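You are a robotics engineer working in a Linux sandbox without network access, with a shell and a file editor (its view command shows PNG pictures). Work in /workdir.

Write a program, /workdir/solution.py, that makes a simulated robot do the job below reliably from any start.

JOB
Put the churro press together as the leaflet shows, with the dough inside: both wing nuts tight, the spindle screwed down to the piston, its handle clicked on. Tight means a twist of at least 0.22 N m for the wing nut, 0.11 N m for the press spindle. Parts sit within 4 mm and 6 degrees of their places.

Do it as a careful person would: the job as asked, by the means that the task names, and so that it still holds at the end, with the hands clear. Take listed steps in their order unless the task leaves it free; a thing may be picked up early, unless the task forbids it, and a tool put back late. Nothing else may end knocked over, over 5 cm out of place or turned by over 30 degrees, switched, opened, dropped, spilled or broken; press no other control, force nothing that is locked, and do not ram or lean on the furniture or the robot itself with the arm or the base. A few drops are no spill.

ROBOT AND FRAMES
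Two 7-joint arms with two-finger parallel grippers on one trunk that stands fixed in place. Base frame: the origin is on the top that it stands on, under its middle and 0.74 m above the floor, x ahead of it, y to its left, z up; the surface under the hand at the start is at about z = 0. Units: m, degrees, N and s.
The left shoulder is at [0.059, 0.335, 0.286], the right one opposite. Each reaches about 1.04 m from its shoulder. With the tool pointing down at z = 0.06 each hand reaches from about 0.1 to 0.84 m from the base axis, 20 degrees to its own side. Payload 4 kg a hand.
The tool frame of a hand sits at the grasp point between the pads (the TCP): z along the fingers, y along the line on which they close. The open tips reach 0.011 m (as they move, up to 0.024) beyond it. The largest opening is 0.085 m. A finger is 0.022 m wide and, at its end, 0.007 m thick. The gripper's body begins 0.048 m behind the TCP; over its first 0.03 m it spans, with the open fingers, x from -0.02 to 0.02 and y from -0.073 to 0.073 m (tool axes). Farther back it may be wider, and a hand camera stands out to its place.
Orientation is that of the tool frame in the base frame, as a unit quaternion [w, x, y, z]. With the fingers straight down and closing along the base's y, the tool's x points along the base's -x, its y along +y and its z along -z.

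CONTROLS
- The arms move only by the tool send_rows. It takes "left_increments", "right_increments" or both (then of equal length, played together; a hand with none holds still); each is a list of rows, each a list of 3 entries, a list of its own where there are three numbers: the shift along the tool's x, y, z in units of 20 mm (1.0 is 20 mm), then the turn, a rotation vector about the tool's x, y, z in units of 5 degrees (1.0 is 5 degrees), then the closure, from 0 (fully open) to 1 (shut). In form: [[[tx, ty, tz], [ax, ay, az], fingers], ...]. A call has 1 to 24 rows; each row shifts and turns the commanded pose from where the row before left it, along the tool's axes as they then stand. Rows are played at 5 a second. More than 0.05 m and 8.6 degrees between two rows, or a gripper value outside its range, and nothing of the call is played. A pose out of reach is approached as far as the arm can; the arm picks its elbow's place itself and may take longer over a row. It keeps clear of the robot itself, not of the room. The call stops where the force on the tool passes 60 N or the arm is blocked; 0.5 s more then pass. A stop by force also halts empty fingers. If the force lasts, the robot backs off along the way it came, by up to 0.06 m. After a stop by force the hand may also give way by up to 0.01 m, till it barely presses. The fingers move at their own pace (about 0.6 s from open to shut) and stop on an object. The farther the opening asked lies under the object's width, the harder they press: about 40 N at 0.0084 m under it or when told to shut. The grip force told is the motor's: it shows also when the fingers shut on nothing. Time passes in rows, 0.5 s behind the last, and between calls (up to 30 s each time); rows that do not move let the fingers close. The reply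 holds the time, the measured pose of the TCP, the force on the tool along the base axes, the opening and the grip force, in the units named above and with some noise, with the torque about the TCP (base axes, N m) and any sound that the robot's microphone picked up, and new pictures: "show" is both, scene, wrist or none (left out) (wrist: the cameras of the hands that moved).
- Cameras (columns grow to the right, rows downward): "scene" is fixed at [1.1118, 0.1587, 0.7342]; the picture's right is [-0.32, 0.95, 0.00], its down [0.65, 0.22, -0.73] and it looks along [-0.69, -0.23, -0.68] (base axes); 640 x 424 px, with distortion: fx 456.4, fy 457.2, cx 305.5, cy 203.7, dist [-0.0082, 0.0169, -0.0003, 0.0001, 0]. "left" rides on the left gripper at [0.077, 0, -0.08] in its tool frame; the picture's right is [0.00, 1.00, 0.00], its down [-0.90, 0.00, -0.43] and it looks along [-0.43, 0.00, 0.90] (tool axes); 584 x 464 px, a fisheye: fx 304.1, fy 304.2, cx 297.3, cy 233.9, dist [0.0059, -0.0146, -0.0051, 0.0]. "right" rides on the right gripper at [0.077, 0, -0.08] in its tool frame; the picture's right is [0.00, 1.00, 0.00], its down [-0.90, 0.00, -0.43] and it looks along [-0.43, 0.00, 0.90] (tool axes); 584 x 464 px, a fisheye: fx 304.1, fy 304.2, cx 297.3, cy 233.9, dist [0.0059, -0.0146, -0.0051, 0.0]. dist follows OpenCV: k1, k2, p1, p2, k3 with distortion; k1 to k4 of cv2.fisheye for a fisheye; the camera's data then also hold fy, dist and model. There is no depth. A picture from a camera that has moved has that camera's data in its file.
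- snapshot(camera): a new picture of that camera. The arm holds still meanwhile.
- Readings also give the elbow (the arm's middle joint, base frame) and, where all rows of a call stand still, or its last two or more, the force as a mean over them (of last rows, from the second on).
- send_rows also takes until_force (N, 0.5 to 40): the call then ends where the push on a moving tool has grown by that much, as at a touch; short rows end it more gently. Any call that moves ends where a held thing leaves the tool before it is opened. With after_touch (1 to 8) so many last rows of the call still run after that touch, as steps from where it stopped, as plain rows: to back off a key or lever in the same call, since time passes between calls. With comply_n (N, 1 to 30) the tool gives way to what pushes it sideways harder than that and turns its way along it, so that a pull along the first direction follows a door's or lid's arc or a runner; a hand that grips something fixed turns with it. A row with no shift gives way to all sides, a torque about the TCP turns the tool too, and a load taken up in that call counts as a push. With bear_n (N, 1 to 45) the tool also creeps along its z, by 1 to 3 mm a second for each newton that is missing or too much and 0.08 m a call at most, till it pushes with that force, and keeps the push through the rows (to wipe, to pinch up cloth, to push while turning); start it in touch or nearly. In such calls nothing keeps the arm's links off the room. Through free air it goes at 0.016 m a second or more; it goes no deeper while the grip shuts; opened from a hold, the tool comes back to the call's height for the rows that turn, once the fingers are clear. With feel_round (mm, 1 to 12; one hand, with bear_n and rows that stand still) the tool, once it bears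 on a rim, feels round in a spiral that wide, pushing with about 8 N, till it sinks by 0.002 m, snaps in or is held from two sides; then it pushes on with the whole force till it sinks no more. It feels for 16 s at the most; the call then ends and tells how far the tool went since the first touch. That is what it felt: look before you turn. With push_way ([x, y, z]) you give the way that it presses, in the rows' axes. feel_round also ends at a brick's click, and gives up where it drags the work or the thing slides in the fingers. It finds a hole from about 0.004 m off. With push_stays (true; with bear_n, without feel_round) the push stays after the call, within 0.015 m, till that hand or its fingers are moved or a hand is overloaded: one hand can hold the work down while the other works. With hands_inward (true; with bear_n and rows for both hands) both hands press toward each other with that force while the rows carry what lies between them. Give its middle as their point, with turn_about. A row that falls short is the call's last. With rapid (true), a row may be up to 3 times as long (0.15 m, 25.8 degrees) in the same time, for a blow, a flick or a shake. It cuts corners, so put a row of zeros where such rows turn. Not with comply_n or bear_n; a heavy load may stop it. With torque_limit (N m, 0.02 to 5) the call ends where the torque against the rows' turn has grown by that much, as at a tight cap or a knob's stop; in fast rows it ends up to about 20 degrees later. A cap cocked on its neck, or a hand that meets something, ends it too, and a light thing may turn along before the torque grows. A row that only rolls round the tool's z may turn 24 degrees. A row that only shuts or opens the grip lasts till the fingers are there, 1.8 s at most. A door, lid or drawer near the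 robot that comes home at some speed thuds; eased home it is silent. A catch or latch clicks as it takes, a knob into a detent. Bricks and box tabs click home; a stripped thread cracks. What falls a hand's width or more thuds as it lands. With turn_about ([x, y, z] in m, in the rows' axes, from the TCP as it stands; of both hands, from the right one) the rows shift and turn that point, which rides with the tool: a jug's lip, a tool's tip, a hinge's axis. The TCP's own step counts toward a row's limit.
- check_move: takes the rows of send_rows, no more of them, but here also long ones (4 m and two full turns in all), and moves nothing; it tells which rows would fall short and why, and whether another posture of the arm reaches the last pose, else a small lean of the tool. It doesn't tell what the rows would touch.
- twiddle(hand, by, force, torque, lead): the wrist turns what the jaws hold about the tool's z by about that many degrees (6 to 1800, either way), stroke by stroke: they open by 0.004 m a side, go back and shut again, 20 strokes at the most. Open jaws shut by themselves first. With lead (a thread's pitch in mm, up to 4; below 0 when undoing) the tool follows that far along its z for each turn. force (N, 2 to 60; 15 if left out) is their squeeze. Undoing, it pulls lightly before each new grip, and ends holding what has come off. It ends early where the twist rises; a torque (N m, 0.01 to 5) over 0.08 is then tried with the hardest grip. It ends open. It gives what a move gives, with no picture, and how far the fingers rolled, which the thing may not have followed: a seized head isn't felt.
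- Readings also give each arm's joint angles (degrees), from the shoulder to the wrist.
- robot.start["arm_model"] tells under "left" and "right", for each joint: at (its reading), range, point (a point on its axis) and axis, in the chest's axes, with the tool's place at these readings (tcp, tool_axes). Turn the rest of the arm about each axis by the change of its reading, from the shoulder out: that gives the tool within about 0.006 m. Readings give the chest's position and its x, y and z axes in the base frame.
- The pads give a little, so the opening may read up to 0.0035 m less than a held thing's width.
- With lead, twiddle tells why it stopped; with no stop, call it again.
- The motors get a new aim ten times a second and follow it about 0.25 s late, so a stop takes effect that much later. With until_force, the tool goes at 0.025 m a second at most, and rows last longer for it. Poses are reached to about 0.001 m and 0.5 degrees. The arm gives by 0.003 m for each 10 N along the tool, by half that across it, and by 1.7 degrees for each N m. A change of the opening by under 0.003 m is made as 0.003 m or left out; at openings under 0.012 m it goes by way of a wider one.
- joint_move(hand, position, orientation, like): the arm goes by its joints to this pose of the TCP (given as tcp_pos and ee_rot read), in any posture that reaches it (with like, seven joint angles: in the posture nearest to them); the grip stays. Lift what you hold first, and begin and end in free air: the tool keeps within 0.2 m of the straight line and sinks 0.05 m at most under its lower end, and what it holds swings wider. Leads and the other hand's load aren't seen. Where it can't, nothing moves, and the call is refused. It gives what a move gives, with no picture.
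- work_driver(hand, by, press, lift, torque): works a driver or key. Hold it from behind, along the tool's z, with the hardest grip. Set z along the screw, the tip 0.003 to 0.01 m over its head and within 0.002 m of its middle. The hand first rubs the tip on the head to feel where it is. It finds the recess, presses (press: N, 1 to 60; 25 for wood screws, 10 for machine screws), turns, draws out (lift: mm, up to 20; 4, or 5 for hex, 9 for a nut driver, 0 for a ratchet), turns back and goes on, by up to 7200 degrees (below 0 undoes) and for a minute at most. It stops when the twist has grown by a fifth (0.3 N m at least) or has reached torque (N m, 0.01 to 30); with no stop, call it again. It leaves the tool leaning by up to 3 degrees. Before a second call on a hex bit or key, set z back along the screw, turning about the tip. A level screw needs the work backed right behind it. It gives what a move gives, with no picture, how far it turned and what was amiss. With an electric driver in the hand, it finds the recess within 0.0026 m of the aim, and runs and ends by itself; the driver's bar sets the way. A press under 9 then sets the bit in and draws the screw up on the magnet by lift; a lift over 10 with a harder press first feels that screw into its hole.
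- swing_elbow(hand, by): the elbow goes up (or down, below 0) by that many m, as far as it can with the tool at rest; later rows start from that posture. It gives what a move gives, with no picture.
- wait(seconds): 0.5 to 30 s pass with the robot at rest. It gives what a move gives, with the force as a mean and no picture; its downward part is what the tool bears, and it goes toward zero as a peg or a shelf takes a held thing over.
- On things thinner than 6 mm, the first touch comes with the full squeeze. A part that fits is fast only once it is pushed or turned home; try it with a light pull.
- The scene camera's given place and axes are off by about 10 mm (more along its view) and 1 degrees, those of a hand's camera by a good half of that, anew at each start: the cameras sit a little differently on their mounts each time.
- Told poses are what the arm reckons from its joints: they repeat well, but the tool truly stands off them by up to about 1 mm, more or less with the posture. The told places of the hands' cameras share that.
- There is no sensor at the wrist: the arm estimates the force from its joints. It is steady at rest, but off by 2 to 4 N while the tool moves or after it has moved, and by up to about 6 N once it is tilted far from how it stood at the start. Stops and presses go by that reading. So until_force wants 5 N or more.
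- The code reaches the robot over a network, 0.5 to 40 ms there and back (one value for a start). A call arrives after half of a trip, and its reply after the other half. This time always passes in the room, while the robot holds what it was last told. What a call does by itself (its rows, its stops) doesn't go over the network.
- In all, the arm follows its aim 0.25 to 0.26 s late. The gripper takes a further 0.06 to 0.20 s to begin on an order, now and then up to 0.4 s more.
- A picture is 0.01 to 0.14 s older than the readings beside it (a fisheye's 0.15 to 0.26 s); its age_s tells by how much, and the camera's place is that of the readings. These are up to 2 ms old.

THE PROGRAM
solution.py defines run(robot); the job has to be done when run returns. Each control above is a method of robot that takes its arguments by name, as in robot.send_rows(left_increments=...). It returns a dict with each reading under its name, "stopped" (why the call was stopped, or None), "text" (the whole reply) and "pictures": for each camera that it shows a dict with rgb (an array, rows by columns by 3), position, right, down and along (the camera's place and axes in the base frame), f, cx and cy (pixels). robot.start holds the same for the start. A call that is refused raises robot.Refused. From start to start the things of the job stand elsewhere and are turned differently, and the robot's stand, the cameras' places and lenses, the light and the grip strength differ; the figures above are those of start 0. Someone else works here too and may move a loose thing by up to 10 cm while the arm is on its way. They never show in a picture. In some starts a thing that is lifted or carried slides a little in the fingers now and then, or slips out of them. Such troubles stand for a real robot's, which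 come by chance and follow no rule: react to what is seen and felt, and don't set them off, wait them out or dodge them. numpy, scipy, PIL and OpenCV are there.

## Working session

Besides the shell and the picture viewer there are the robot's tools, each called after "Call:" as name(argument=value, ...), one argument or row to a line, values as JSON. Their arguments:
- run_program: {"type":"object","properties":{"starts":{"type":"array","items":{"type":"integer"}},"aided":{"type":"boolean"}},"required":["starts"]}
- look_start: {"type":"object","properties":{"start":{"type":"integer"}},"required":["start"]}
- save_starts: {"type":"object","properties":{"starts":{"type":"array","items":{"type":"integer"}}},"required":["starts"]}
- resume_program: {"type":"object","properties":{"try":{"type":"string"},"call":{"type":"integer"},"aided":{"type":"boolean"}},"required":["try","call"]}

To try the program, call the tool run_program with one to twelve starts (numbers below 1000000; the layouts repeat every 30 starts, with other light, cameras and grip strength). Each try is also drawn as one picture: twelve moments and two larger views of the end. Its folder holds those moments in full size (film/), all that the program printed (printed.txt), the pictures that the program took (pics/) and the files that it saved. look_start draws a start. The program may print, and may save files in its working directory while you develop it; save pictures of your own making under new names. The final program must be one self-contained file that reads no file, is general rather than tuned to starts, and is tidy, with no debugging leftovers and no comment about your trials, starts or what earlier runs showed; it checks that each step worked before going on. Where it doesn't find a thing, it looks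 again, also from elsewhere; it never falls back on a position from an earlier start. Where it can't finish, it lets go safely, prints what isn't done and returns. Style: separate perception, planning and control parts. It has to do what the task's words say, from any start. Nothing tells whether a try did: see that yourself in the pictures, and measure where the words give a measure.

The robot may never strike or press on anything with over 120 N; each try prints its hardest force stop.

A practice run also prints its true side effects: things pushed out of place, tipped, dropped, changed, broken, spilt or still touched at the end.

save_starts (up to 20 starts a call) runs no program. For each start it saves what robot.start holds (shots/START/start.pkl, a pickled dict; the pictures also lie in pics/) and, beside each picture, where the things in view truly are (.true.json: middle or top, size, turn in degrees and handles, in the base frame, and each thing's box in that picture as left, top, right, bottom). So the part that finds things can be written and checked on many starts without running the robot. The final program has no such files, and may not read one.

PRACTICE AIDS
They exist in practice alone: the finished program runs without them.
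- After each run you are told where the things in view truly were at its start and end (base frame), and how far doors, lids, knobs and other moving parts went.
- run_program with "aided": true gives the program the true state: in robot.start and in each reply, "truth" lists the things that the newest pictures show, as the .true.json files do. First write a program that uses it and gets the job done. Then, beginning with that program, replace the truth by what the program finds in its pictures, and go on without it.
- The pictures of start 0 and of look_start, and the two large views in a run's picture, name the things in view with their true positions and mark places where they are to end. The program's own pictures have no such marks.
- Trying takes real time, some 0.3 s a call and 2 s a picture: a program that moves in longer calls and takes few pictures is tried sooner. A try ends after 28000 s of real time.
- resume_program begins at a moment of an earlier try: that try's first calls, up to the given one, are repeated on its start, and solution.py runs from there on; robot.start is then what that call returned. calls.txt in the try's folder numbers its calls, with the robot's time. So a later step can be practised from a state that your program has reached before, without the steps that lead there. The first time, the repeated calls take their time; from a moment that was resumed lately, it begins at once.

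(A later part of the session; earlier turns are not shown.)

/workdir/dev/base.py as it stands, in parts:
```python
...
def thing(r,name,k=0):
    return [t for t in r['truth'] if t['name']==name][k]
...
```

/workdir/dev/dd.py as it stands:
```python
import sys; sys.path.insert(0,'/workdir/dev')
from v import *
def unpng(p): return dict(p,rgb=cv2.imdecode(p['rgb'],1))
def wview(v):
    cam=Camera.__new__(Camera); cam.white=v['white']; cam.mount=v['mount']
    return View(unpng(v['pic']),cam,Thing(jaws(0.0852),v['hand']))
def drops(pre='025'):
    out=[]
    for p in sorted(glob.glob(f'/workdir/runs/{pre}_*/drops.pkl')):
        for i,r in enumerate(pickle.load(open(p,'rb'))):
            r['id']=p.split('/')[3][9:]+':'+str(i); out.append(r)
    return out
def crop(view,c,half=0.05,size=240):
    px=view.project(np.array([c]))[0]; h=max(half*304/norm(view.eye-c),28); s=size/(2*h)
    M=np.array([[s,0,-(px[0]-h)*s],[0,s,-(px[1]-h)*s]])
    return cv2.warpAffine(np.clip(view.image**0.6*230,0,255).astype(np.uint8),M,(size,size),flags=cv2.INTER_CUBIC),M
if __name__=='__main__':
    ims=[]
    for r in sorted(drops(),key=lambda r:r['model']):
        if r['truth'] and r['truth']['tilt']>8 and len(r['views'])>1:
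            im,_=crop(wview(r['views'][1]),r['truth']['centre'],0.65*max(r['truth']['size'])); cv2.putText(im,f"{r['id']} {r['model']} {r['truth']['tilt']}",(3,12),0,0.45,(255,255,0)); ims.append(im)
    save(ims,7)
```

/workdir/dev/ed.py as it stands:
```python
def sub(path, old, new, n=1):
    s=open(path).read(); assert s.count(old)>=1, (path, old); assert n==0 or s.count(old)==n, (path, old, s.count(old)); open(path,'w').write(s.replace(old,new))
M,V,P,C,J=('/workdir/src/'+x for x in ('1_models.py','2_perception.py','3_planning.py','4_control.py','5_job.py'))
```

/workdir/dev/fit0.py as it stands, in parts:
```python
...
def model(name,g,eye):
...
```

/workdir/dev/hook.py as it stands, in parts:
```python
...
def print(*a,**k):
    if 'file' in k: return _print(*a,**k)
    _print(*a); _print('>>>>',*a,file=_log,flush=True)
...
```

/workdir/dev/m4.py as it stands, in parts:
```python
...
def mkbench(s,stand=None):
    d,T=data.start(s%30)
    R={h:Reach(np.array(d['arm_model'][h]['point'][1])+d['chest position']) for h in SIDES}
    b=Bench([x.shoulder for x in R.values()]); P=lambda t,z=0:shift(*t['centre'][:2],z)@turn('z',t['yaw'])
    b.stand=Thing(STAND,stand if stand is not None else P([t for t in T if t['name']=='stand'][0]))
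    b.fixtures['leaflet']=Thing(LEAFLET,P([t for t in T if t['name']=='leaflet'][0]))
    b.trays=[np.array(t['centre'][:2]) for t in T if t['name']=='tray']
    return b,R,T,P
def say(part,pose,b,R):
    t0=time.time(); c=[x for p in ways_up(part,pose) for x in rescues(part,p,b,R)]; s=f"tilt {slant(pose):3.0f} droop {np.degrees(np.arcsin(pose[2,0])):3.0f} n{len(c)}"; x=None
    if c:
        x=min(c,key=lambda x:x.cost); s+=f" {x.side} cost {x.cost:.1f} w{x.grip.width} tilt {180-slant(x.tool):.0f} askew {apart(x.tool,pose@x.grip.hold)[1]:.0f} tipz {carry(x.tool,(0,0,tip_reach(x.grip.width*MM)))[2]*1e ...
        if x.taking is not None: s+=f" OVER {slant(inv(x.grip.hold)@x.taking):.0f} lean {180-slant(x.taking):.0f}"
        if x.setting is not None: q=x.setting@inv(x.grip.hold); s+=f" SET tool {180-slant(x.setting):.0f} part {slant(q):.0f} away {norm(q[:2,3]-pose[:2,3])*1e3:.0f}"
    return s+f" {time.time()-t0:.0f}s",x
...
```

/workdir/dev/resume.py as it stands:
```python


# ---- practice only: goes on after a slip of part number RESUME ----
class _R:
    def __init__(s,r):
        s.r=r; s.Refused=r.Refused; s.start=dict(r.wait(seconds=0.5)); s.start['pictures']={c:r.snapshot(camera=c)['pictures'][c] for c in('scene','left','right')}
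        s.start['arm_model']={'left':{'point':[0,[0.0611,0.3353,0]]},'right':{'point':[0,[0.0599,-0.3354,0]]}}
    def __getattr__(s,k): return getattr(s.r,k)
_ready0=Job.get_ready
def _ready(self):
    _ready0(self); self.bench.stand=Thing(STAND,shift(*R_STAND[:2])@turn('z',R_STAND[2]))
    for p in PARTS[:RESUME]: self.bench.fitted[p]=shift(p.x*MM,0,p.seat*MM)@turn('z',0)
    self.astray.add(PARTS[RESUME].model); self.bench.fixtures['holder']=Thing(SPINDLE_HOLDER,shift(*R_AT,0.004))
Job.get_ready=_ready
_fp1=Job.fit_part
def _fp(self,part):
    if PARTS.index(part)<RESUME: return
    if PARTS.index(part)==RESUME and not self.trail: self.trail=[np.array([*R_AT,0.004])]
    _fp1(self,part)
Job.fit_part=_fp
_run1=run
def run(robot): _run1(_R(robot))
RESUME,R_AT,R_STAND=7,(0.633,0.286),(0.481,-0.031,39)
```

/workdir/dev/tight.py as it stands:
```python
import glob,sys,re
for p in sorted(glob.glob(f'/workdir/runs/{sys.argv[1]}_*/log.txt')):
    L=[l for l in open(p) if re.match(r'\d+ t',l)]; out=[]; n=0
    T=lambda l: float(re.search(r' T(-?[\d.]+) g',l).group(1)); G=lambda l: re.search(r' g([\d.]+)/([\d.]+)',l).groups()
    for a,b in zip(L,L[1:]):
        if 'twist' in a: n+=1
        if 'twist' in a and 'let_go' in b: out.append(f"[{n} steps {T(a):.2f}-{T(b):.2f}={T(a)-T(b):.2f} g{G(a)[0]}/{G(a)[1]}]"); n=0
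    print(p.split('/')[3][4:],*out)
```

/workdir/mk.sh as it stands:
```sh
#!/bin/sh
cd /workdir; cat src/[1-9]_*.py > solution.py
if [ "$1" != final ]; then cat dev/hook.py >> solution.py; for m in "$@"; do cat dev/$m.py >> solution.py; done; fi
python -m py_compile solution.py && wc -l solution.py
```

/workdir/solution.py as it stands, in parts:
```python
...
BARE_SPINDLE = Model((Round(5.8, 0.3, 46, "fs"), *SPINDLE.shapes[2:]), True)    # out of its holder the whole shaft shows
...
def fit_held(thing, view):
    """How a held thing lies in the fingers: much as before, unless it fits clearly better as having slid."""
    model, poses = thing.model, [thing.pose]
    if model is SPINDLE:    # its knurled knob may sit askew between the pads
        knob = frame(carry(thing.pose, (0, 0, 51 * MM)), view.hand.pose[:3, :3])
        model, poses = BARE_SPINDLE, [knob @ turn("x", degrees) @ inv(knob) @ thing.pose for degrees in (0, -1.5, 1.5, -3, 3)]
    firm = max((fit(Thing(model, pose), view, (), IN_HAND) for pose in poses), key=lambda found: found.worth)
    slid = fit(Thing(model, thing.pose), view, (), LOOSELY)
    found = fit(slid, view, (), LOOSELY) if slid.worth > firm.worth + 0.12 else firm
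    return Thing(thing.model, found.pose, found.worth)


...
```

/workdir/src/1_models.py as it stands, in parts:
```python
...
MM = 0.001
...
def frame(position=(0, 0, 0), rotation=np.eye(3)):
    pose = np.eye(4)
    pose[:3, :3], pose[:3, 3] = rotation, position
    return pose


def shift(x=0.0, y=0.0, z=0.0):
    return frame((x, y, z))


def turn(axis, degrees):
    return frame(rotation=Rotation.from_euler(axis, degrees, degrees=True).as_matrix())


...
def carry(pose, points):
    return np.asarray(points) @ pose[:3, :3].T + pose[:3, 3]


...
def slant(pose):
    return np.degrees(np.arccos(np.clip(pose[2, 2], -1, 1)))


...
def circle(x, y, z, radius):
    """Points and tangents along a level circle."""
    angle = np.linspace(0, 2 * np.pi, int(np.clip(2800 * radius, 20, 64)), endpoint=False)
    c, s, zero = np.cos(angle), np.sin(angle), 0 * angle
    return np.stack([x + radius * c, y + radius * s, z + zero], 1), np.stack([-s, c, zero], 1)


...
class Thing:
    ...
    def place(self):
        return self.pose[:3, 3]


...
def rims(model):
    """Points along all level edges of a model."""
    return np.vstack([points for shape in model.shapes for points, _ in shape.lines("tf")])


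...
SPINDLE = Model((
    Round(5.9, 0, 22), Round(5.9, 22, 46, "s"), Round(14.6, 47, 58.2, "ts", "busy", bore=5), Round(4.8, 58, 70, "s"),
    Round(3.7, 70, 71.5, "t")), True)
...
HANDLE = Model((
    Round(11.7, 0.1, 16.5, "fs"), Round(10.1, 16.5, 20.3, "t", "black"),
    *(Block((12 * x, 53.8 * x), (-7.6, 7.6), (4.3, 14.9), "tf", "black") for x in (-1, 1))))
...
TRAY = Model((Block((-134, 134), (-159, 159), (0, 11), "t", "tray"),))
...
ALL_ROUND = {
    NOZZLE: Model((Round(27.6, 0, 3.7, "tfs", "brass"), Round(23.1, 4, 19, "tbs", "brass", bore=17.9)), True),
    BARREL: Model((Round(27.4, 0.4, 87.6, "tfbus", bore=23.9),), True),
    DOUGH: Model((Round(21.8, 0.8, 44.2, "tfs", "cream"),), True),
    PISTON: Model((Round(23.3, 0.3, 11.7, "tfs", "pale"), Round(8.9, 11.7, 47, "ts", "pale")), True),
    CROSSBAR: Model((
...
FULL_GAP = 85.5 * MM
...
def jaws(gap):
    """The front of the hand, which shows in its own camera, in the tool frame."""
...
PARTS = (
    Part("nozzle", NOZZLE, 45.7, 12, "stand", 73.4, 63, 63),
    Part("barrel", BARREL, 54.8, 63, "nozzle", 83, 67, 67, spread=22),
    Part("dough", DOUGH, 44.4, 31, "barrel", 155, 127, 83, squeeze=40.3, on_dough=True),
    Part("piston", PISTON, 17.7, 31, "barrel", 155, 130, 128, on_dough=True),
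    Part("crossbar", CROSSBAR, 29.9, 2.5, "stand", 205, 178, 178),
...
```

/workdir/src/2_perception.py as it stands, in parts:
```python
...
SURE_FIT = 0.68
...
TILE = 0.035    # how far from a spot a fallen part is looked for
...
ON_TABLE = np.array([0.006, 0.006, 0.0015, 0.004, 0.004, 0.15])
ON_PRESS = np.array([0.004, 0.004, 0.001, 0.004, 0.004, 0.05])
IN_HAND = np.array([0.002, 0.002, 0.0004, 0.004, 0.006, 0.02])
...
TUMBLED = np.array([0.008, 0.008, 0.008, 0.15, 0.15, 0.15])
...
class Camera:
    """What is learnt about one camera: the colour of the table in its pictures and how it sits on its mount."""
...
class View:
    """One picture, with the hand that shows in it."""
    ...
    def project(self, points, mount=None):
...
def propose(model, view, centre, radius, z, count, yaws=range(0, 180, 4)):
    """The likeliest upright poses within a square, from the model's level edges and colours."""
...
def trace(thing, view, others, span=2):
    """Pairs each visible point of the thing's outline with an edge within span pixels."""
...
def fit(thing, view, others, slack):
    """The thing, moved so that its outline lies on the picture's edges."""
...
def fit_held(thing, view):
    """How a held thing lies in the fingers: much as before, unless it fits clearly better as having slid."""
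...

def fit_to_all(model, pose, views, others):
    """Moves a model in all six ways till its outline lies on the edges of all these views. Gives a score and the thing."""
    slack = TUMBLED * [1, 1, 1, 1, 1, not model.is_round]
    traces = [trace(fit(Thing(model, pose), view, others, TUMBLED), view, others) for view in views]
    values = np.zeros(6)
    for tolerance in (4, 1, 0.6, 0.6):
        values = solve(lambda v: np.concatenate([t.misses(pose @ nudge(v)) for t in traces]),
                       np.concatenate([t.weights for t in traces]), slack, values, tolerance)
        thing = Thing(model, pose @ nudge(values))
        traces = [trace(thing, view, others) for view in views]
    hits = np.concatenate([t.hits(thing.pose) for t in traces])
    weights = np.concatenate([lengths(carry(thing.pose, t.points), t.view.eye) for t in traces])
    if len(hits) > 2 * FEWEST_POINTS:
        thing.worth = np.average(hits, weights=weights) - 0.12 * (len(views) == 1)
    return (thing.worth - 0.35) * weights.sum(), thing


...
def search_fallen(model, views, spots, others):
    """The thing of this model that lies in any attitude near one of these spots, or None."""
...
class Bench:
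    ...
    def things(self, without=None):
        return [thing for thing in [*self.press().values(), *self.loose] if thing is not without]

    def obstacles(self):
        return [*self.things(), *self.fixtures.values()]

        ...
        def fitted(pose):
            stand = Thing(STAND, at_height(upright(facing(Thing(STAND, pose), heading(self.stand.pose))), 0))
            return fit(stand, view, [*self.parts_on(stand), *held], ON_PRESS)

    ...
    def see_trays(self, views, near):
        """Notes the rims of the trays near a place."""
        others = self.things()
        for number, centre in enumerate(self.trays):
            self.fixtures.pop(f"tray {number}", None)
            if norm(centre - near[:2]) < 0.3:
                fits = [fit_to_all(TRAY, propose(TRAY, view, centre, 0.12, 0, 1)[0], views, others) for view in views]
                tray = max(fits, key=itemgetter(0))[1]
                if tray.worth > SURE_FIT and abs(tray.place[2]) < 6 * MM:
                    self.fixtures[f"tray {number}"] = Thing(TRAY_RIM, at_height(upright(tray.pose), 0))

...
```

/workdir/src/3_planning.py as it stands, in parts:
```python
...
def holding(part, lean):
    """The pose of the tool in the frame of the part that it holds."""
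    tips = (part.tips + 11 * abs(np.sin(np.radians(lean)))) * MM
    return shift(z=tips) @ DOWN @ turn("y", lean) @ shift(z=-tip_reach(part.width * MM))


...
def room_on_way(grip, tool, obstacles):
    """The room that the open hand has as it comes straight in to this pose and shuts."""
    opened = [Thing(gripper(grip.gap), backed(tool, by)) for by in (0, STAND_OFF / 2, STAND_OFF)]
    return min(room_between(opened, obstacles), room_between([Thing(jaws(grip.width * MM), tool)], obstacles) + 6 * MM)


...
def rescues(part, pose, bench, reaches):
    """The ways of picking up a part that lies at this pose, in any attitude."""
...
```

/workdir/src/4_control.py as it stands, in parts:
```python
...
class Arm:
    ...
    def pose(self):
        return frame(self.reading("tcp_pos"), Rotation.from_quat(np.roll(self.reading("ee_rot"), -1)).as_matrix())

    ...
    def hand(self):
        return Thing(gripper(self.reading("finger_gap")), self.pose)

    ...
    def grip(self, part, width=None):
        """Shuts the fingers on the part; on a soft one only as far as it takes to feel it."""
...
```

View /workdir/pics/t.png

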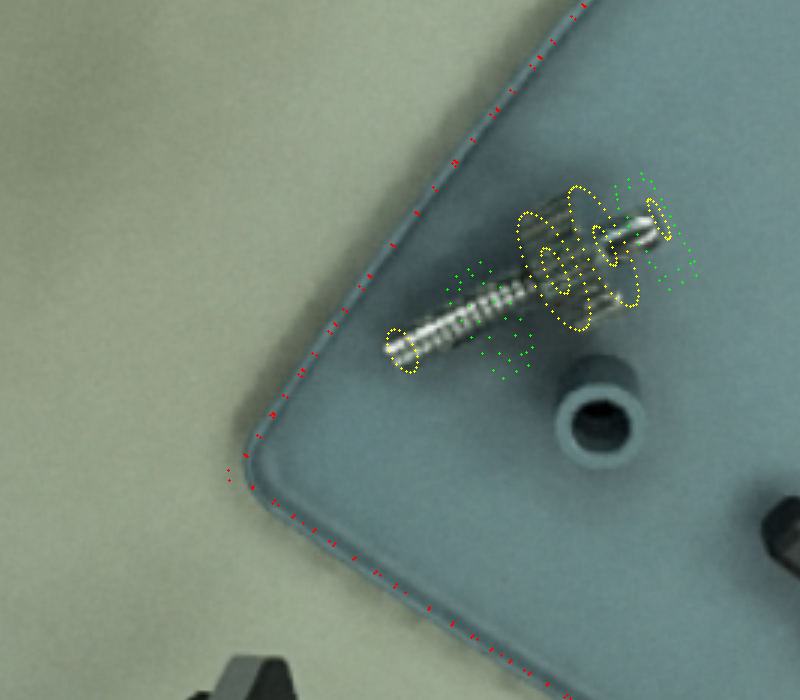

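```bash
cd /workdir/dev; export OMP_NUM_THREADS=1 OPENBLAS_NUM_THREADS=1; python - <<'EOF'
from ed import *
sub(V,'''def fit_to_all(model, pose, views, others):
    """Moves a model in all six ways till its outline lies on the edges of all these views. Gives a score and the thing."""
    slack = TUMBLED * [1, 1, 1, 1, 1, not model.is_round]
    traces = [trace(fit(Thing(model, pose), view, others, TUMBLED), view, others) for view in views]
''','''def fit_to_all(model, pose, views, others, slack=TUMBLED):
    """Moves a model till its outline lies on the edges of all these views. Gives a score and the thing."""
    slack = slack * [1, 1, 1, 1, 1, not model.is_round]
    traces = [trace(fit(Thing(model, pose), view, others, slack), view, others) for view in views]
''')
sub(V,'''                fits = [fit_to_all(TRAY, propose(TRAY, view, centre, 0.12, 0, 1)[0], views, others) for view in views]
                tray = max(fits, key=itemgetter(0))[1]
                if tray.worth > SURE_FIT and abs(tray.place[2]) < 6 * MM:
''','''                poses = [propose(TRAY, view, centre, 0.12, 0, 1)[0] for view in views]
                tray = max((fit_to_all(TRAY, pose, views, others, LYING_FLAT) for pose in poses), key=itemgetter(0))[1]
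                if tray.worth > SURE_FIT:
''')
sub(V,'''ON_PRESS = np.array(''','''LYING_FLAT = np.array([0.012, 0.012, 0.0015, 0.004, 0.004, 0.05])
ON_PRESS = np.array(''')
EOF
cd ..; ./mk.sh final; cd dev; cat > q10.py <<'EOF'
from m4 import *
import json
D=pickle.load(open('/workdir/runs/045_start122/fits.pkl','rb'))
f=[f for f in D['fits'] if f['model']=='spindle' and 'see_load' in f['where']][0]; p=D['pics'][f['n']]
told=lambda p: frame(p["position"], np.stack([p[k] for k in ("right","down","along")],1))
cam2tool=inv(told(p))@f['hand']; cam=Camera.__new__(Camera); cam.white=f['white']; cam.mount=f['mount']
def view(n,gap=FULL_GAP):
    q=json.load(open(f'/workdir/runs/041_start122/pics/{n}_left.json')); q['rgb']=cv2.imread(f'/workdir/runs/041_start122/pics/{n}_left.png')[...,::-1].copy()
    return View(q,cam,Thing(jaws(gap),told(q)@cam2tool))
held=Thing(SPINDLE,view(384).hand.pose@inv(holding(PARTS[7],0)))
load=inv(holding(PARTS[7],0))
for n in(384,387):
    v=view(n,0.0297); t=fit_held(Thing(SPINDLE,v.hand.pose@load),v); load=inv(v.hand.pose)@t.pose; print(n,'%.2f'%t.worth,(load[:3,3]*1e3).round(1),round(180-slant(load),1))
b,R,T,P=mkbench(122,shift(0.475,-0.0295)@turn('z',45))
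for p in PARTS[:7]: b.fitted[p]=shift(p.x*MM,0,p.seat*MM)
b.loose=[Thing(HANDLE,shift(0.545,0.2055,0.004)@turn('z',44))]
views=[view(n) for n in(442,445,448)]
t=search_fallen(ALL_ROUND[SPINDLE],views,np.array([(0.41+x,0.19+y,0.004) for x,y in product((-TILE,TILE),repeat=2)]),b.things())
print(t.worth,(t.place*1e3).round(1),slant(t.pose)); b.see_trays(views,t.place); print(list(b.fixtures))
s,x=say(PARTS[7],t.pose,b,R); print(s)
for x in sorted(rescues(PARTS[7],t.pose,b,R),key=lambda x:x.cost)[:12]: print(x.side,'%.1f'%x.cost,x.grip.width,'tilt %.0f'%(180-slant(x.tool)),'room %.0f'%(room_on_way(x.grip,x.tool,b.obstacles())*1e3),'over' if x.taking is not None else 'set')
EOF
python q10.py
```

```text
2203 solution.py
384 0.87 [-0.4  0.3 68.7] 1.7
387 0.83 [-0.5  0.4 68.7] 1.9
0.6496672260770994 [344.4 236.6   3.1] 32.3344326300569
['leaflet', 'tray 0']
tilt  32 droop  28 n6 left cost 56.8 w29.6 tilt 28 askew 17 tipz 44 room 3 SET tool 28 part 28 away 268 30s
left 56.8 29.6 tilt 28 room 3 set
left 56.8 29.6 tilt 28 room 3 set
right 57.0 29.6 tilt 28 room 3 set
right 57.0 29.6 tilt 28 room 3 set
right 57.4 29.6 tilt 28 room 3 set
right 57.4 29.6 tilt 28 room 3 set
```

```bash
cd /workdir/dev; export OMP_NUM_THREADS=1 OPENBLAS_NUM_THREADS=1; python - <<'EOF'
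s=open('q10.py').read()
s=s.replace("t=search_fallen(ALL_ROUND[SPINDLE],views,np.array([(0.41+x,0.19+y,0.004) for x,y in product((-TILE,TILE),repeat=2)]),b.things())",
"""for v in views: print((v.hand.pose[:3,3]*1e3).round())
t=search_fallen(ALL_ROUND[SPINDLE],views,np.array([(0.42,0.18,0.004)]),b.things())
ims=[]
for v in views:
    im=v.picture['rgb'].copy()
    for a in v.project(carry(t.pose,rims(ALL_ROUND[SPINDLE]))): cv2.circle(im,tuple(a.round().astype(int)),0,(255,255,0),-1)
    ims.append(im)
cv2.imwrite('/workdir/pics/t.png',np.hstack(ims)[...,::-1])""")
open('q10.py','w').write(s)
EOF
python q10.py
```

```text
384 0.87 [-0.4  0.3 68.7] 1.7
387 0.83 [-0.5  0.4 68.7] 1.9
[443. 109. 225.]
[442. 107. 165.]
[444. 107. 210.]
0.7164129242407555 [403.2 208.1   5.4] 80.98677755803797
['leaflet', 'tray 0']
tilt  81 droop  14 n40 right cost 36.4 w13 tilt 14 askew 9 tipz 20 room 13 OVER 90 lean 0 15s
right 36.4 13 tilt 14 room 13 over
left 36.4 13 tilt 14 room 13 over
left 37.0 13 tilt 14 room 13 over
right 37.5 13 tilt 1 room 11 over
left 37.5 13 tilt 1 room 11 over
right 38.3 13 tilt 1 room 10 over
left 38.3 13 tilt 1 room 10 over
left 39.1 13 tilt 1 room 11 over
left 39.2 13 tilt 1 room 10 over
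left 39.8 13 tilt 9 room 9 over
right 39.8 13 tilt 9 room 9 over
left 41.2 13 tilt 16 room 7 over
```

View /workdir/pics/t.png

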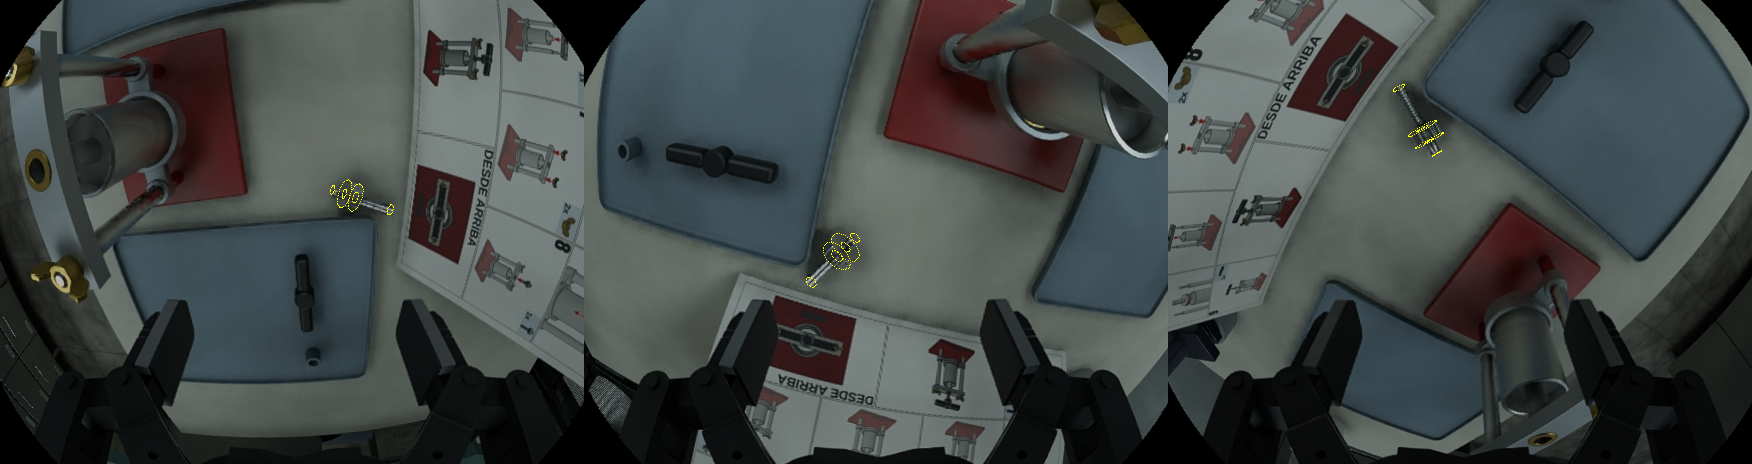

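```bash
cd /workdir; sed -i 's/^RESUME,R_AT,R_STAND=.*/RESUME,R_AT,R_STAND=7,(0.621,0.286),(0.475,-0.0295,45)/; s/self.trail=\[np.array(\[\*R_AT,0.004\])\]/self.trail=[np.array([*R_AT,0.004]),np.array([0.43,0.16,0.004])]/' dev/resume.py; ./mk.sh resume
```

```text
2312 solution.py
```

Call:
resume_program(
  try="041_start122",
  call=354,
  aided=true,
)

```text
start 122: the program ran to its end; ended at 963 s after 221 calls; force stops 0; side effects: none; picture: runs/046_start122/film.png
truly, at the start (base frame, m): churro press stand middle [0.472, -0.028, 0.103], turned 45.0 degrees; star nozzle middle [0.375, -0.191, 0.014], turned 45.0 degrees; press barrel middle [0.187, -0.166, 0.048], turned 45.0 degrees; churro dough plug middle [0.293, -0.272, 0.027], turned 45.0 degrees; press piston middle [0.269, -0.085, 0.028], turned 45.0 degrees; press crossbar middle [0.613, 0.155, 0.011], turned 44.0 degrees; wing nut middle [0.646, 0.07, 0.014], turned 44.0 degrees; wing nut middle [0.718, 0.139, 0.014], turned 44.0 degrees; press spindle middle [0.619, 0.286, 0.04], turned 44.0 degrees; press handle middle [0.543, 0.206, 0.014], turned 44.0 degrees; leaflet middle [0.223, 0.207, 0.133], turned 40.0 degrees; churro press tray middle [0.624, 0.18, 0.013], turned 44.0 degrees; churro press tray middle [0.279, -0.18, 0.006], turned 45.0 degrees
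truly, at the end (base frame, m): churro press stand middle [0.473, -0.028, 0.103], turned 45.0 degrees; press barrel middle [0.474, -0.029, 0.111], turned 77.0 degrees; press piston middle [0.475, -0.029, 0.152], turned 46.0 degrees; press crossbar middle [0.473, -0.029, 0.185], turned 45.0 degrees; wing nut middle [0.511, 0.011, 0.202], turned -71.0 degrees; wing nut middle [0.434, -0.068, 0.202], turned -37.0 degrees; press spindle middle [0.473, -0.029, 0.212], turned 61.0 degrees; press handle middle [0.473, -0.029, 0.246], turned 45.0 degrees
nozzle: done
barrel: done
dough: done
piston: done
crossbar: done
first wing nut: done
second wing nut: done
spindle: done
handle: done
```

```bash
cd /workdir; ./mk.sh final; sed -n '/PLAN/,/screw/p' runs/046_start122/log.txt | grep -v "see_trays\|survey" | cut -c1-210 | head -75; python dev/tight.py 046; python dev/tight.py 045
```

```text
2203 solution.py
      PLAN left cost 36.5 of 40 best 36.5 tilt 4 yaw -163 at [415. 160.  46.] w13 over 90 set False
81 t744 L travel.follow.play 24  p[322.4, 252.4, 316.4] y-116 J7 -81 J3 -25 e0.70 F[-0.4, 0.7, 0.4] T-0.04 g30.8/0.1  
82 t747 L travel.follow.play 12  p[415.2, 160.5, 166.0] y-162 J7 -62 J3 -28 e0.68 F[-0.3, -0.1, 0.4] T0.08 g30.8/0.0  
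83 t749 L retrieve.pick_up.raise_elbow swing_elbow  p[415.3, 160.3, 166.0] y-162 J7 -54 J3 -12 e0.68 F[-0.6, -0.1, 0.1] T0.08 g30.8/0.1  
84 t750 L travel.follow.play 4  p[415.6, 160.6, 96.2] y-162 J7 -57 J3 -9 e0.66 F[0.6, 0.3, 0.6] T0.1 g30.8/0.1  
85 snapshot left pick_up.look
      fit retrieve.pick_up spindle q0.63 at[403.9, 207.8, 4.1] h14.7 tilt79.8 moved[-1.4, -2.3, -0.2] 
86 t751 L move.follow.play 3  p[414.7, 160.5, 76.1] y-162 J7 -58 J3 -8 e0.65 F[0.0, -0.2, 1.1] T0.03 g30.8/0.1  
87 t753 L reach_in.lower.play 9 until_force=8 p[416.7, 160.8, 46.4] y-162 J7 -59 J3 -6 e0.63 F[1.2, -0.4, 1.1] T0.03 g30.8/0.2  
88 t754 L grip.set_fingers.play 1  p[416.6, 160.7, 46.5] y-162 J7 -59 J3 -6 e0.63 F[0.9, -1.0, 0.7] T-0.02 g14.0/43.2  
89 t756 L move.follow.play 4  p[413.6, 159.0, 95.9] y-162 J7 -57 J3 -8 e0.66 F[0.9, -0.9, -1.5] T-0.11 g14.0/43.8  
90 t761 L travel.follow.play 22  p[268.8, 510.0, 419.7] y-139 J7 -4 J3 25 e0.70 F[-0.3, -1.0, -0.2] T0.02 g14.0/44.0  
91 t765 L hand_over.meet.go_by_joints joint_move  p[424.9, 10.6, 471.5] y145 J7 38 J3 -31 e0.70 F[1.2, -0.6, 1.0] T-0.1 g14.0/43.6  
92 t769 R hand_over.meet.go_by_joints joint_move  p[375.4, -104.6, 523.8] y108 J7 -39 J3 -4 e0.68 F[-0.8, -2.6, 5.0] T-0.13 g85.3/0.2  
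93 check_move right every row is in reach
94 snapshot left hand_over.look
95 t770 R move.follow.play 4  p[396.9, -76.5, 502.9] y108 J7 -37 J3 -10 e0.69 F[-1.3, -1.5, 4.3] T-0.23 g53.2/0.0  
96 snapshot right hand_over.look
      PINCHED spindle q0.72 at [448.  -1. 446.] tilt 59 TRUE tilt 58 err [-1.  -1.3 -0.4] moved 6.4 16
97 t772 R move.follow.play 5  p[406.8, -48.1, 483.4] y88 J7 -60 J3 -23 e0.69 F[-2.5, 1.1, 4.8] T-0.39 g53.2/0.0  
98 snapshot right hand_over.look
      PINCHED spindle q0.67 at [448.  -2. 446.] tilt 58 TRUE tilt 58 err [-0.7 -1.7 -0.5] moved 0.5 1
99 t775 R move.follow.play 3  p[413.0, -41.8, 478.4] y88 J7 -60 J3 -24 e0.69 F[-2.1, -0.8, 3.7] T-0.32 g53.2/0.1  
100 t778 R reach_in.lower.play 10 until_force=8 p[432.7, -19.5, 460.7] y88 J7 -60 J3 -29 e0.70 F[-2.5, -2.6, 3.4] T-0.11 g53.2/0.1  
101 t779 R grip.set_fingers.play 1  p[433.0, -19.8, 460.9] y88 J7 -60 J3 -29 e0.70 F[-1.6, -2.3, 4.4] T-0.03 g29.2/43.2  
102 t780 L let_go.set_fingers.play 1  p[425.1, 10.9, 471.9] y145 J7 39 J3 -31 e0.70 F[0.5, -0.4, 2.4] T-0.11 g25.1/0.0  
103 t780 L hand_over.set_fingers.play 1  p[425.1, 10.9, 471.5] y145 J7 39 J3 -31 e0.70 F[0.6, -0.4, 2.5] T-0.08 g25.1/0.2  
104 t782 L retrieve.hand_over.play 4  p[384.8, 67.7, 511.9] y145 J7 38 J3 -18 e0.68 F[-0.1, 0.2, 1.3] T-0.06 g25.1/0.0  
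105 t786 L retrieve.hand_over.go_by_joints joint_move  p[269.6, 510.2, 419.9] y-140 J7 1 J3 1 e0.70 F[1.2, -0.8, 0.1] T0.0 g25.1/0.1  
106 t787 R retrieve.hand_over.play 4  p[388.0, -71.2, 502.4] y88 J7 -60 J3 -17 e0.68 F[-0.8, 0.3, 4.4] T-0.33 g29.2/43.4  
107 t792 R retrieve.hand_over.go_by_joints joint_move  p[269.6, -510.5, 419.8] y140 J7 1 J3 1 e0.70 F[-1.6, 1.2, 0.0] T-0.07 g29.2/43.6  
108 snapshot right retrieve.look
      fit see_load.fit_held spindle q0.65 at[269.5, -510.9, 356.0] h20.3 tilt0.4 moved[-0.4, -0.2, -0.1] err[0.7, -0.7] z2.0 yaw0.0 ttilt3
      fit see_load.fit_held spindle q0.69 at[269.3, -511.6, 356.0] h20.3 tilt1.4 moved[0.4, -0.2, -0.0] err[0.8, -0.9] z2.0 yaw0.0 ttilt3
      fit see_load.fit_held spindle q0.58 at[271.2, -509.2, 356.1] h20.3 tilt1.5 moved[0.7, 0.1, -0.0] err[1.6, 0.1] z2.1 yaw0.0 ttilt3
      fit see_load.fit_held spindle q0.53 at[268.1, -513.1, 356.2] h20.2 tilt3.0 moved[-0.1, -0.5, 0.0] err[0.3, -1.6] z2.2 yaw0.0 ttilt3
      fit see_load.fit_held spindle q0.51 at[271.8, -508.5, 356.1] h20.2 tilt2.8 moved[0.3, -0.2, -0.0] err[1.6, 0.1] z2.1 yaw0.0 ttilt3
      fit see_load.fit_held spindle q0.81 at[265.6, -508.2, 353.1] h20.3 tilt2.1 moved[-3.1, 3.6, -2.9] err[-2.1, 1.5] z-0.9 yaw0.0 ttilt3
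      fit see_load.fit_held spindle q0.84 at[265.8, -508.4, 353.7] h20.3 tilt2.4 moved[0.1, -0.2, 0.6] err[-1.8, 1.3] z-0.3 yaw0.0 ttilt3
109 t796 R travel.follow.play 20  p[474.1, -28.7, 301.4] y-150 J7 -20 J3 -38 e0.65 F[-2.1, 1.1, 2.9] T0.04 g29.2/43.3  
110 snapshot right look_at_press.look
      fit see_stand.fitted stand q0.99 at[472.8, -29.0, -0.2] h45.4 tilt0.0 moved[-0.2, -0.0, -0.2] err[-0.2, 0.1] z-0.2 yaw0.4 ttilt0
      fit see_load.fit_held spindle q0.75 at[472.4, -29.4, 235.4] h90.4 tilt0.2 moved[-0.2, 0.0, 0.2] err[-1.8, -1.4] z-0.6 yaw0.0 ttilt0
      fit see_load.fit_held spindle q0.70 at[472.6, -30.1, 235.2] h90.3 tilt1.1 moved[0.3, 0.5, 0.0] err[-1.9, -1.6] z-0.8 yaw0.0 ttilt0
      fit see_load.fit_held spindle q0.61 at[472.1, -29.4, 235.1] h90.4 tilt1.5 moved[-1.3, -0.4, -0.0] err[-1.6, -2.2] z-0.9 yaw0.0 ttilt0
      fit see_load.fit_held spindle q0.57 at[473.8, -31.9, 235.4] h90.2 tilt2.8 moved[-0.4, -0.1, 0.1] err[-1.2, -2.4] z-0.6 yaw0.0 ttilt0
      fit see_load.fit_held spindle q0.57 at[470.9, -26.5, 235.3] h90.5 tilt2.9 moved[0.4, 0.2, -0.0] err[-2.3, -0.1] z-0.7 yaw0.0 ttilt0
      fit see_load.fit_held spindle q0.75 at[473.0, -29.1, 237.0] h90.4 tilt0.3 moved[0.1, -0.6, 1.9] err[-0.9, -0.9] z1.0 yaw0.0 ttilt0
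      fit line_up.see_part crossbar q1.00 at[473.1, -29.6, 177.9] h45.0 tilt0.0 moved[-0.4, -0.7, 0.0] err[0.1, -0.6] z-0.1 yaw-0.0 ttilt0
111 t797 R move.follow.play 3  p[474.8, -29.4, 291.6] y-150 J7 -20 J3 -38 e0.65 F[-1.2, 0.3, 1.9] T0.08 g29.2/44.0  
112 t798 R move.follow.play 3  p[474.9, -29.1, 269.6] y-150 J7 -21 J3 -39 e0.64 F[-2.1, -1.7, 0.0] T0.17 g29.2/43.6  
113 snapshot right look_at_press.look
      fit see_stand.fitted stand q1.00 at[472.9, -28.8, -0.3] h45.4 tilt0.1 moved[0.2, 0.0, -0.3] err[0.0, 0.3] z-0.3 yaw0.4 ttilt0
      fit see_load.fit_held spindle q0.77 at[473.4, -29.7, 203.9] h90.4 tilt0.2 moved[0.2, -0.3, 0.2] err[-1.7, -0.7] z-1.1 yaw0.0 ttilt0
      fit see_load.fit_held spindle q0.59 at[474.1, -31.4, 203.8] h90.3 tilt1.9 moved[-0.4, -0.3, 0.1] err[-1.5, -1.4] z-1.2 yaw0.0 ttilt0
      fit see_load.fit_held spindle q0.60 at[473.6, -29.4, 203.6] h90.4 tilt1.5 moved[-0.7, -1.1, -0.1] err[-1.0, -1.2] z-1.4 yaw0.0 ttilt0
      fit see_load.fit_held spindle q0.63 at[475.0, -32.0, 203.8] h90.2 tilt2.8 moved[0.1, -0.5, 0.1] err[-1.0, -1.6] z-1.2 yaw0.0 ttilt0
      fit see_load.fit_held spindle q0.60 at[471.3, -27.2, 203.7] h90.5 tilt2.9 moved[0.4, 0.5, 0.0] err[-2.8, 0.3] z-1.3 yaw0.0 ttilt0
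      fit see_load.fit_held spindle q0.78 at[474.4, -29.1, 205.2] h90.4 tilt0.4 moved[0.7, -1.3, 1.6] err[-0.8, -0.2] z0.2 yaw0.0 ttilt0
      fit line_up.see_part crossbar q0.96 at[473.2, -29.5, 177.8] h44.9 tilt0.1 moved[-0.2, -0.0, 0.1] err[0.3, -0.5] z-0.2 yaw-0.1 ttilt0
114 t800 R move.follow.play 3  p[475.0, -29.0, 262.1] y-150 J7 -21 J3 -38 e0.64 F[0.0, -1.1, 0.7] T0.12 g29.2/43.4  
115 t801 R put_in.lower.play 6 until_force=7 p[473.8, -29.5, 251.4] y-150 J7 -22 J3 -38 e0.64 F[0.1, -0.7, 2.9] T0.09 g29.2/44.4 stopped in row 6 (right hand): the force on the tool changed by as much as was as
116 t802 R let_go.set_fingers.play 1  p[473.8, -29.6, 251.3] y-150 J7 -22 J3 -38 e0.64 F[0.3, -1.0, 2.3] T0.07 g54.0/0.0  
117 t804 R withdraw.rise.play 4  p[473.8, -29.3, 302.8] y-150 J7 -20 J3 -38 e0.65 F[-1.0, 1.2, 1.5] T0.01 g54.0/0.1  
118 t804 R withdraw.rise.go_by_joints joint_move  p[473.9, -29.4, 302.4] y-150 J7 -20 J3 -38 e0.65 F[-1.0, 1.2, 1.5] T0.01 g54.0/0.0  
119 snapshot right look_at_press.look
      fit see_stand.fitted stand q0.98 at[473.1, -28.9, -0.1] h45.4 tilt0.1 moved[0.1, -0.1, -0.1] err[0.1, -0.8] z-0.1 yaw0.4 ttilt0
      fit confirm.see_part spindle q0.88 at[473.1, -29.9, 186.3] h90.3 tilt0.0 moved[-0.4, 0.4, -0.1] err[0.2, -0.8] z0.3 yaw0.0 ttilt0
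120 t809 R travel.follow.play 19  p[472.7, -29.7, 293.7] y-33 J7 84 J3 -64 e0.60 F[-1.7, 0.2, 2.8] T0.06 g54.0/0.1  
121 snapshot right look_at_press.look
      fit see_stand.fitted stand q0.93 at[472.9, -28.7, -0.0] h45.2 tilt0.1 moved[-0.0, 0.2, -0.0] err[-0.2, -0.5] z-0.0 yaw0.2 ttilt0
      fit grip_on_press.see_part spindle q0.75 at[473.5, -30.3, 186.1] h90.2 tilt0.2 moved[-1.0, -0.8, -0.3] err[0.5, -1.2] z0.1 yaw0.0 ttilt0
122 t810 R move.follow.play 3  p[473.0, -30.6, 287.0] y-33 J7 83 J3 -64 e0.60 F[-0.7, 0.6, 2.3] T0.06 g54.0/0.0  
123 t812 R reach_in.lower.play 10 until_force=8 p[473.0, -30.2, 254.7] y-33 J7 82 J3 -62 e0.60 F[0.1, -0.9, 3.1] T0.02 g54.0/0.1  
124 t814 R grip.set_fingers.play 1  p[473.3, -29.7, 254.9] y-33 J7 82 J3 -62 e0.60 F[0.6, 1.3, 2.6] T0.01 g29.7/43.5  
start122 [3 steps 0.54-0.04=0.50 g29.2/43.6] [1 steps 0.04-0.04=0.00 g53.2/0.1]
start122 [3 steps 0.49--0.06=0.55 g16.5/43.5] [1 steps -0.05--0.05=0.00 g40.0/0.1] [5 steps 0.57--0.04=0.61 g16.5/43.9] [1 steps -0.04--0.04=0.00 g40.8/0.0] [3 steps 0.53--0.09=0.62 g29.2/43.9] [1 steps -0.08--0.09=0.01 g53.2/0.0]
```

```bash
cd /workdir/dev; python - <<'EOF'
from ed import *
sub(V,'''        model, poses = BARE_SPINDLE, [knob @ turn("x", degrees) @ inv(knob) @ thing.pose for degrees in (0, -1.5, 1.5, -3, 3)]
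''','''        model = BARE_SPINDLE
        poses = [knob @ turn("x", degrees) @ inv(knob) @ thing.pose for degrees in (0, -1.5, 1.5, -3, 3)]
''')
EOF
cd ..; ./mk.sh final; awk 'length>124{print FNR": "$0}' solution.py; python - <<'EOF'
import ast,re,collections,builtins
src=open('/workdir/solution.py').read(); t=ast.parse(src)
names=collections.Counter(re.findall(r'[A-Za-z_]\w*',src))
for n in ast.walk(t):
    if isinstance(n,(ast.FunctionDef,ast.ClassDef)) and names[n.name]<2 and not n.name.startswith('__'): print('unused def',n.name)
for n in t.body:
    if isinstance(n,ast.Assign):
        for x in ast.walk(n.targets[0]):
            if isinstance(x,ast.Name) and names[x.id]<2: print('unused const',x.id)
defined={n.id for n in ast.walk(t) if isinstance(n,ast.Name) and isinstance(n.ctx,ast.Store)}|{n.name for n in ast.walk(t) if isinstance(n,(ast.FunctionDef,ast.ClassDef,ast.ExceptHandler))}|{n.arg for n in ast.walk(t) if isinstance(n,ast.arg)}|{(n.asname or n.name) for n in ast.walk(t) if isinstance(n,ast.alias)}|set(dir(builtins))
print('undefined',{n.id for n in ast.walk(t) if isinstance(n,ast.Name)}-defined)
EOF
grep -n "#" solution.py | grep -v "# ====" | cut -c1-170; cp solution.py final_047.py; cp -r src src_047
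```

```text
2204 solution.py
undefined set()
49:# Geometry and models
243:    worth: float = 0.0    # how well it fitted the picture it was last seen in, from 0 to 1
329:BARE_SPINDLE = Model((Round(5.8, 0.3, 46, "fs"), *SPINDLE.shapes[2:]), True)    # out of its holder the whole shaft shows
344:# The parts with the edges that show from any side, for when they have fallen.
397:    width: float          # across the place where it is gripped
398:    tips: float           # height of the finger tips over its foot
399:    guide: str            # the thing that centres it
400:    entry: float          # height at which it meets its guide
401:    release: float        # height at which it is let go
402:    seat: float           # height at which it ends
403:    x: float = 0          # offset along the line of the posts
404:    squeeze: float = 0    # opening that holds it; 0 is the full grip
405:    spread: float = 24    # extra opening for the approach
406:    deeper: float = 0     # extra depth of the grip when it is taken from the other hand
407:    pitch: float = 0      # of its thread
408:    twist: float = 0      # N m that the wrist must be seen to shed as it lets go of the tightened part
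434:# Other places by which a fallen part can be picked up: the width, x and z there (mm), the way that the pads close
435:# and an extra cost for grips that are unsteady or only do to move the part.
452:# Perception
455:# Each colour is a range of brightness, of red over green and of yellow over blue (logarithms, the table is 0).
467:TILE = 0.035    # how far from a spot a fallen part is looked for
469:# How far a fit may move a thing along and turn it about its own axes (m, radians).
745:    if model is SPINDLE:    # its knurled knob may sit askew between the pads
1066:# Planning
1069:WRIST = 0.3095                    # from the TCP back to the wrist
1071:NEAREST, FARTHEST = 0.26, 0.72    # from the shoulder to the wrist
1073:LEANS = (0, 8, 16, 24, -8, -16)   # above 0 the camera rises over the part and the wrist draws away from it
1077:STAND_OFF = 0.05                  # from where a hand goes straight in to a fallen part
1079:LETTING_GO = 12                   # mm by which a hand opens as it passes a part on or stands it up
1399:# Arm control
1575:# The job
1583:SEATED_TWIST = 0.35     # N m; the readings stray by up to 0.15
1585:SPINDLE_TWIST = 0.14    # the pads slip on the knob before it gets much tighter
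1586:WING_PLAY = 28          # degrees by which the pads slip round a nut's hub before they meet its wings
1597:        self.scenes = []          # pictures from before anything was moved; in the last the arms are parked
1598:        self.arm = None           # the arm that is not parked
1601:        self.astray = set()       # models of which one may have fallen
1602:        self.trail = []           # places where the part in work has been
1609:    # Moving about
1656:    # Finding things
1726:    # Taking a part
1787:    # Fetching a part that has fallen
1934:    # Putting it on the stand
2004:    # Screwing and clicking
2113:    # The steps
```

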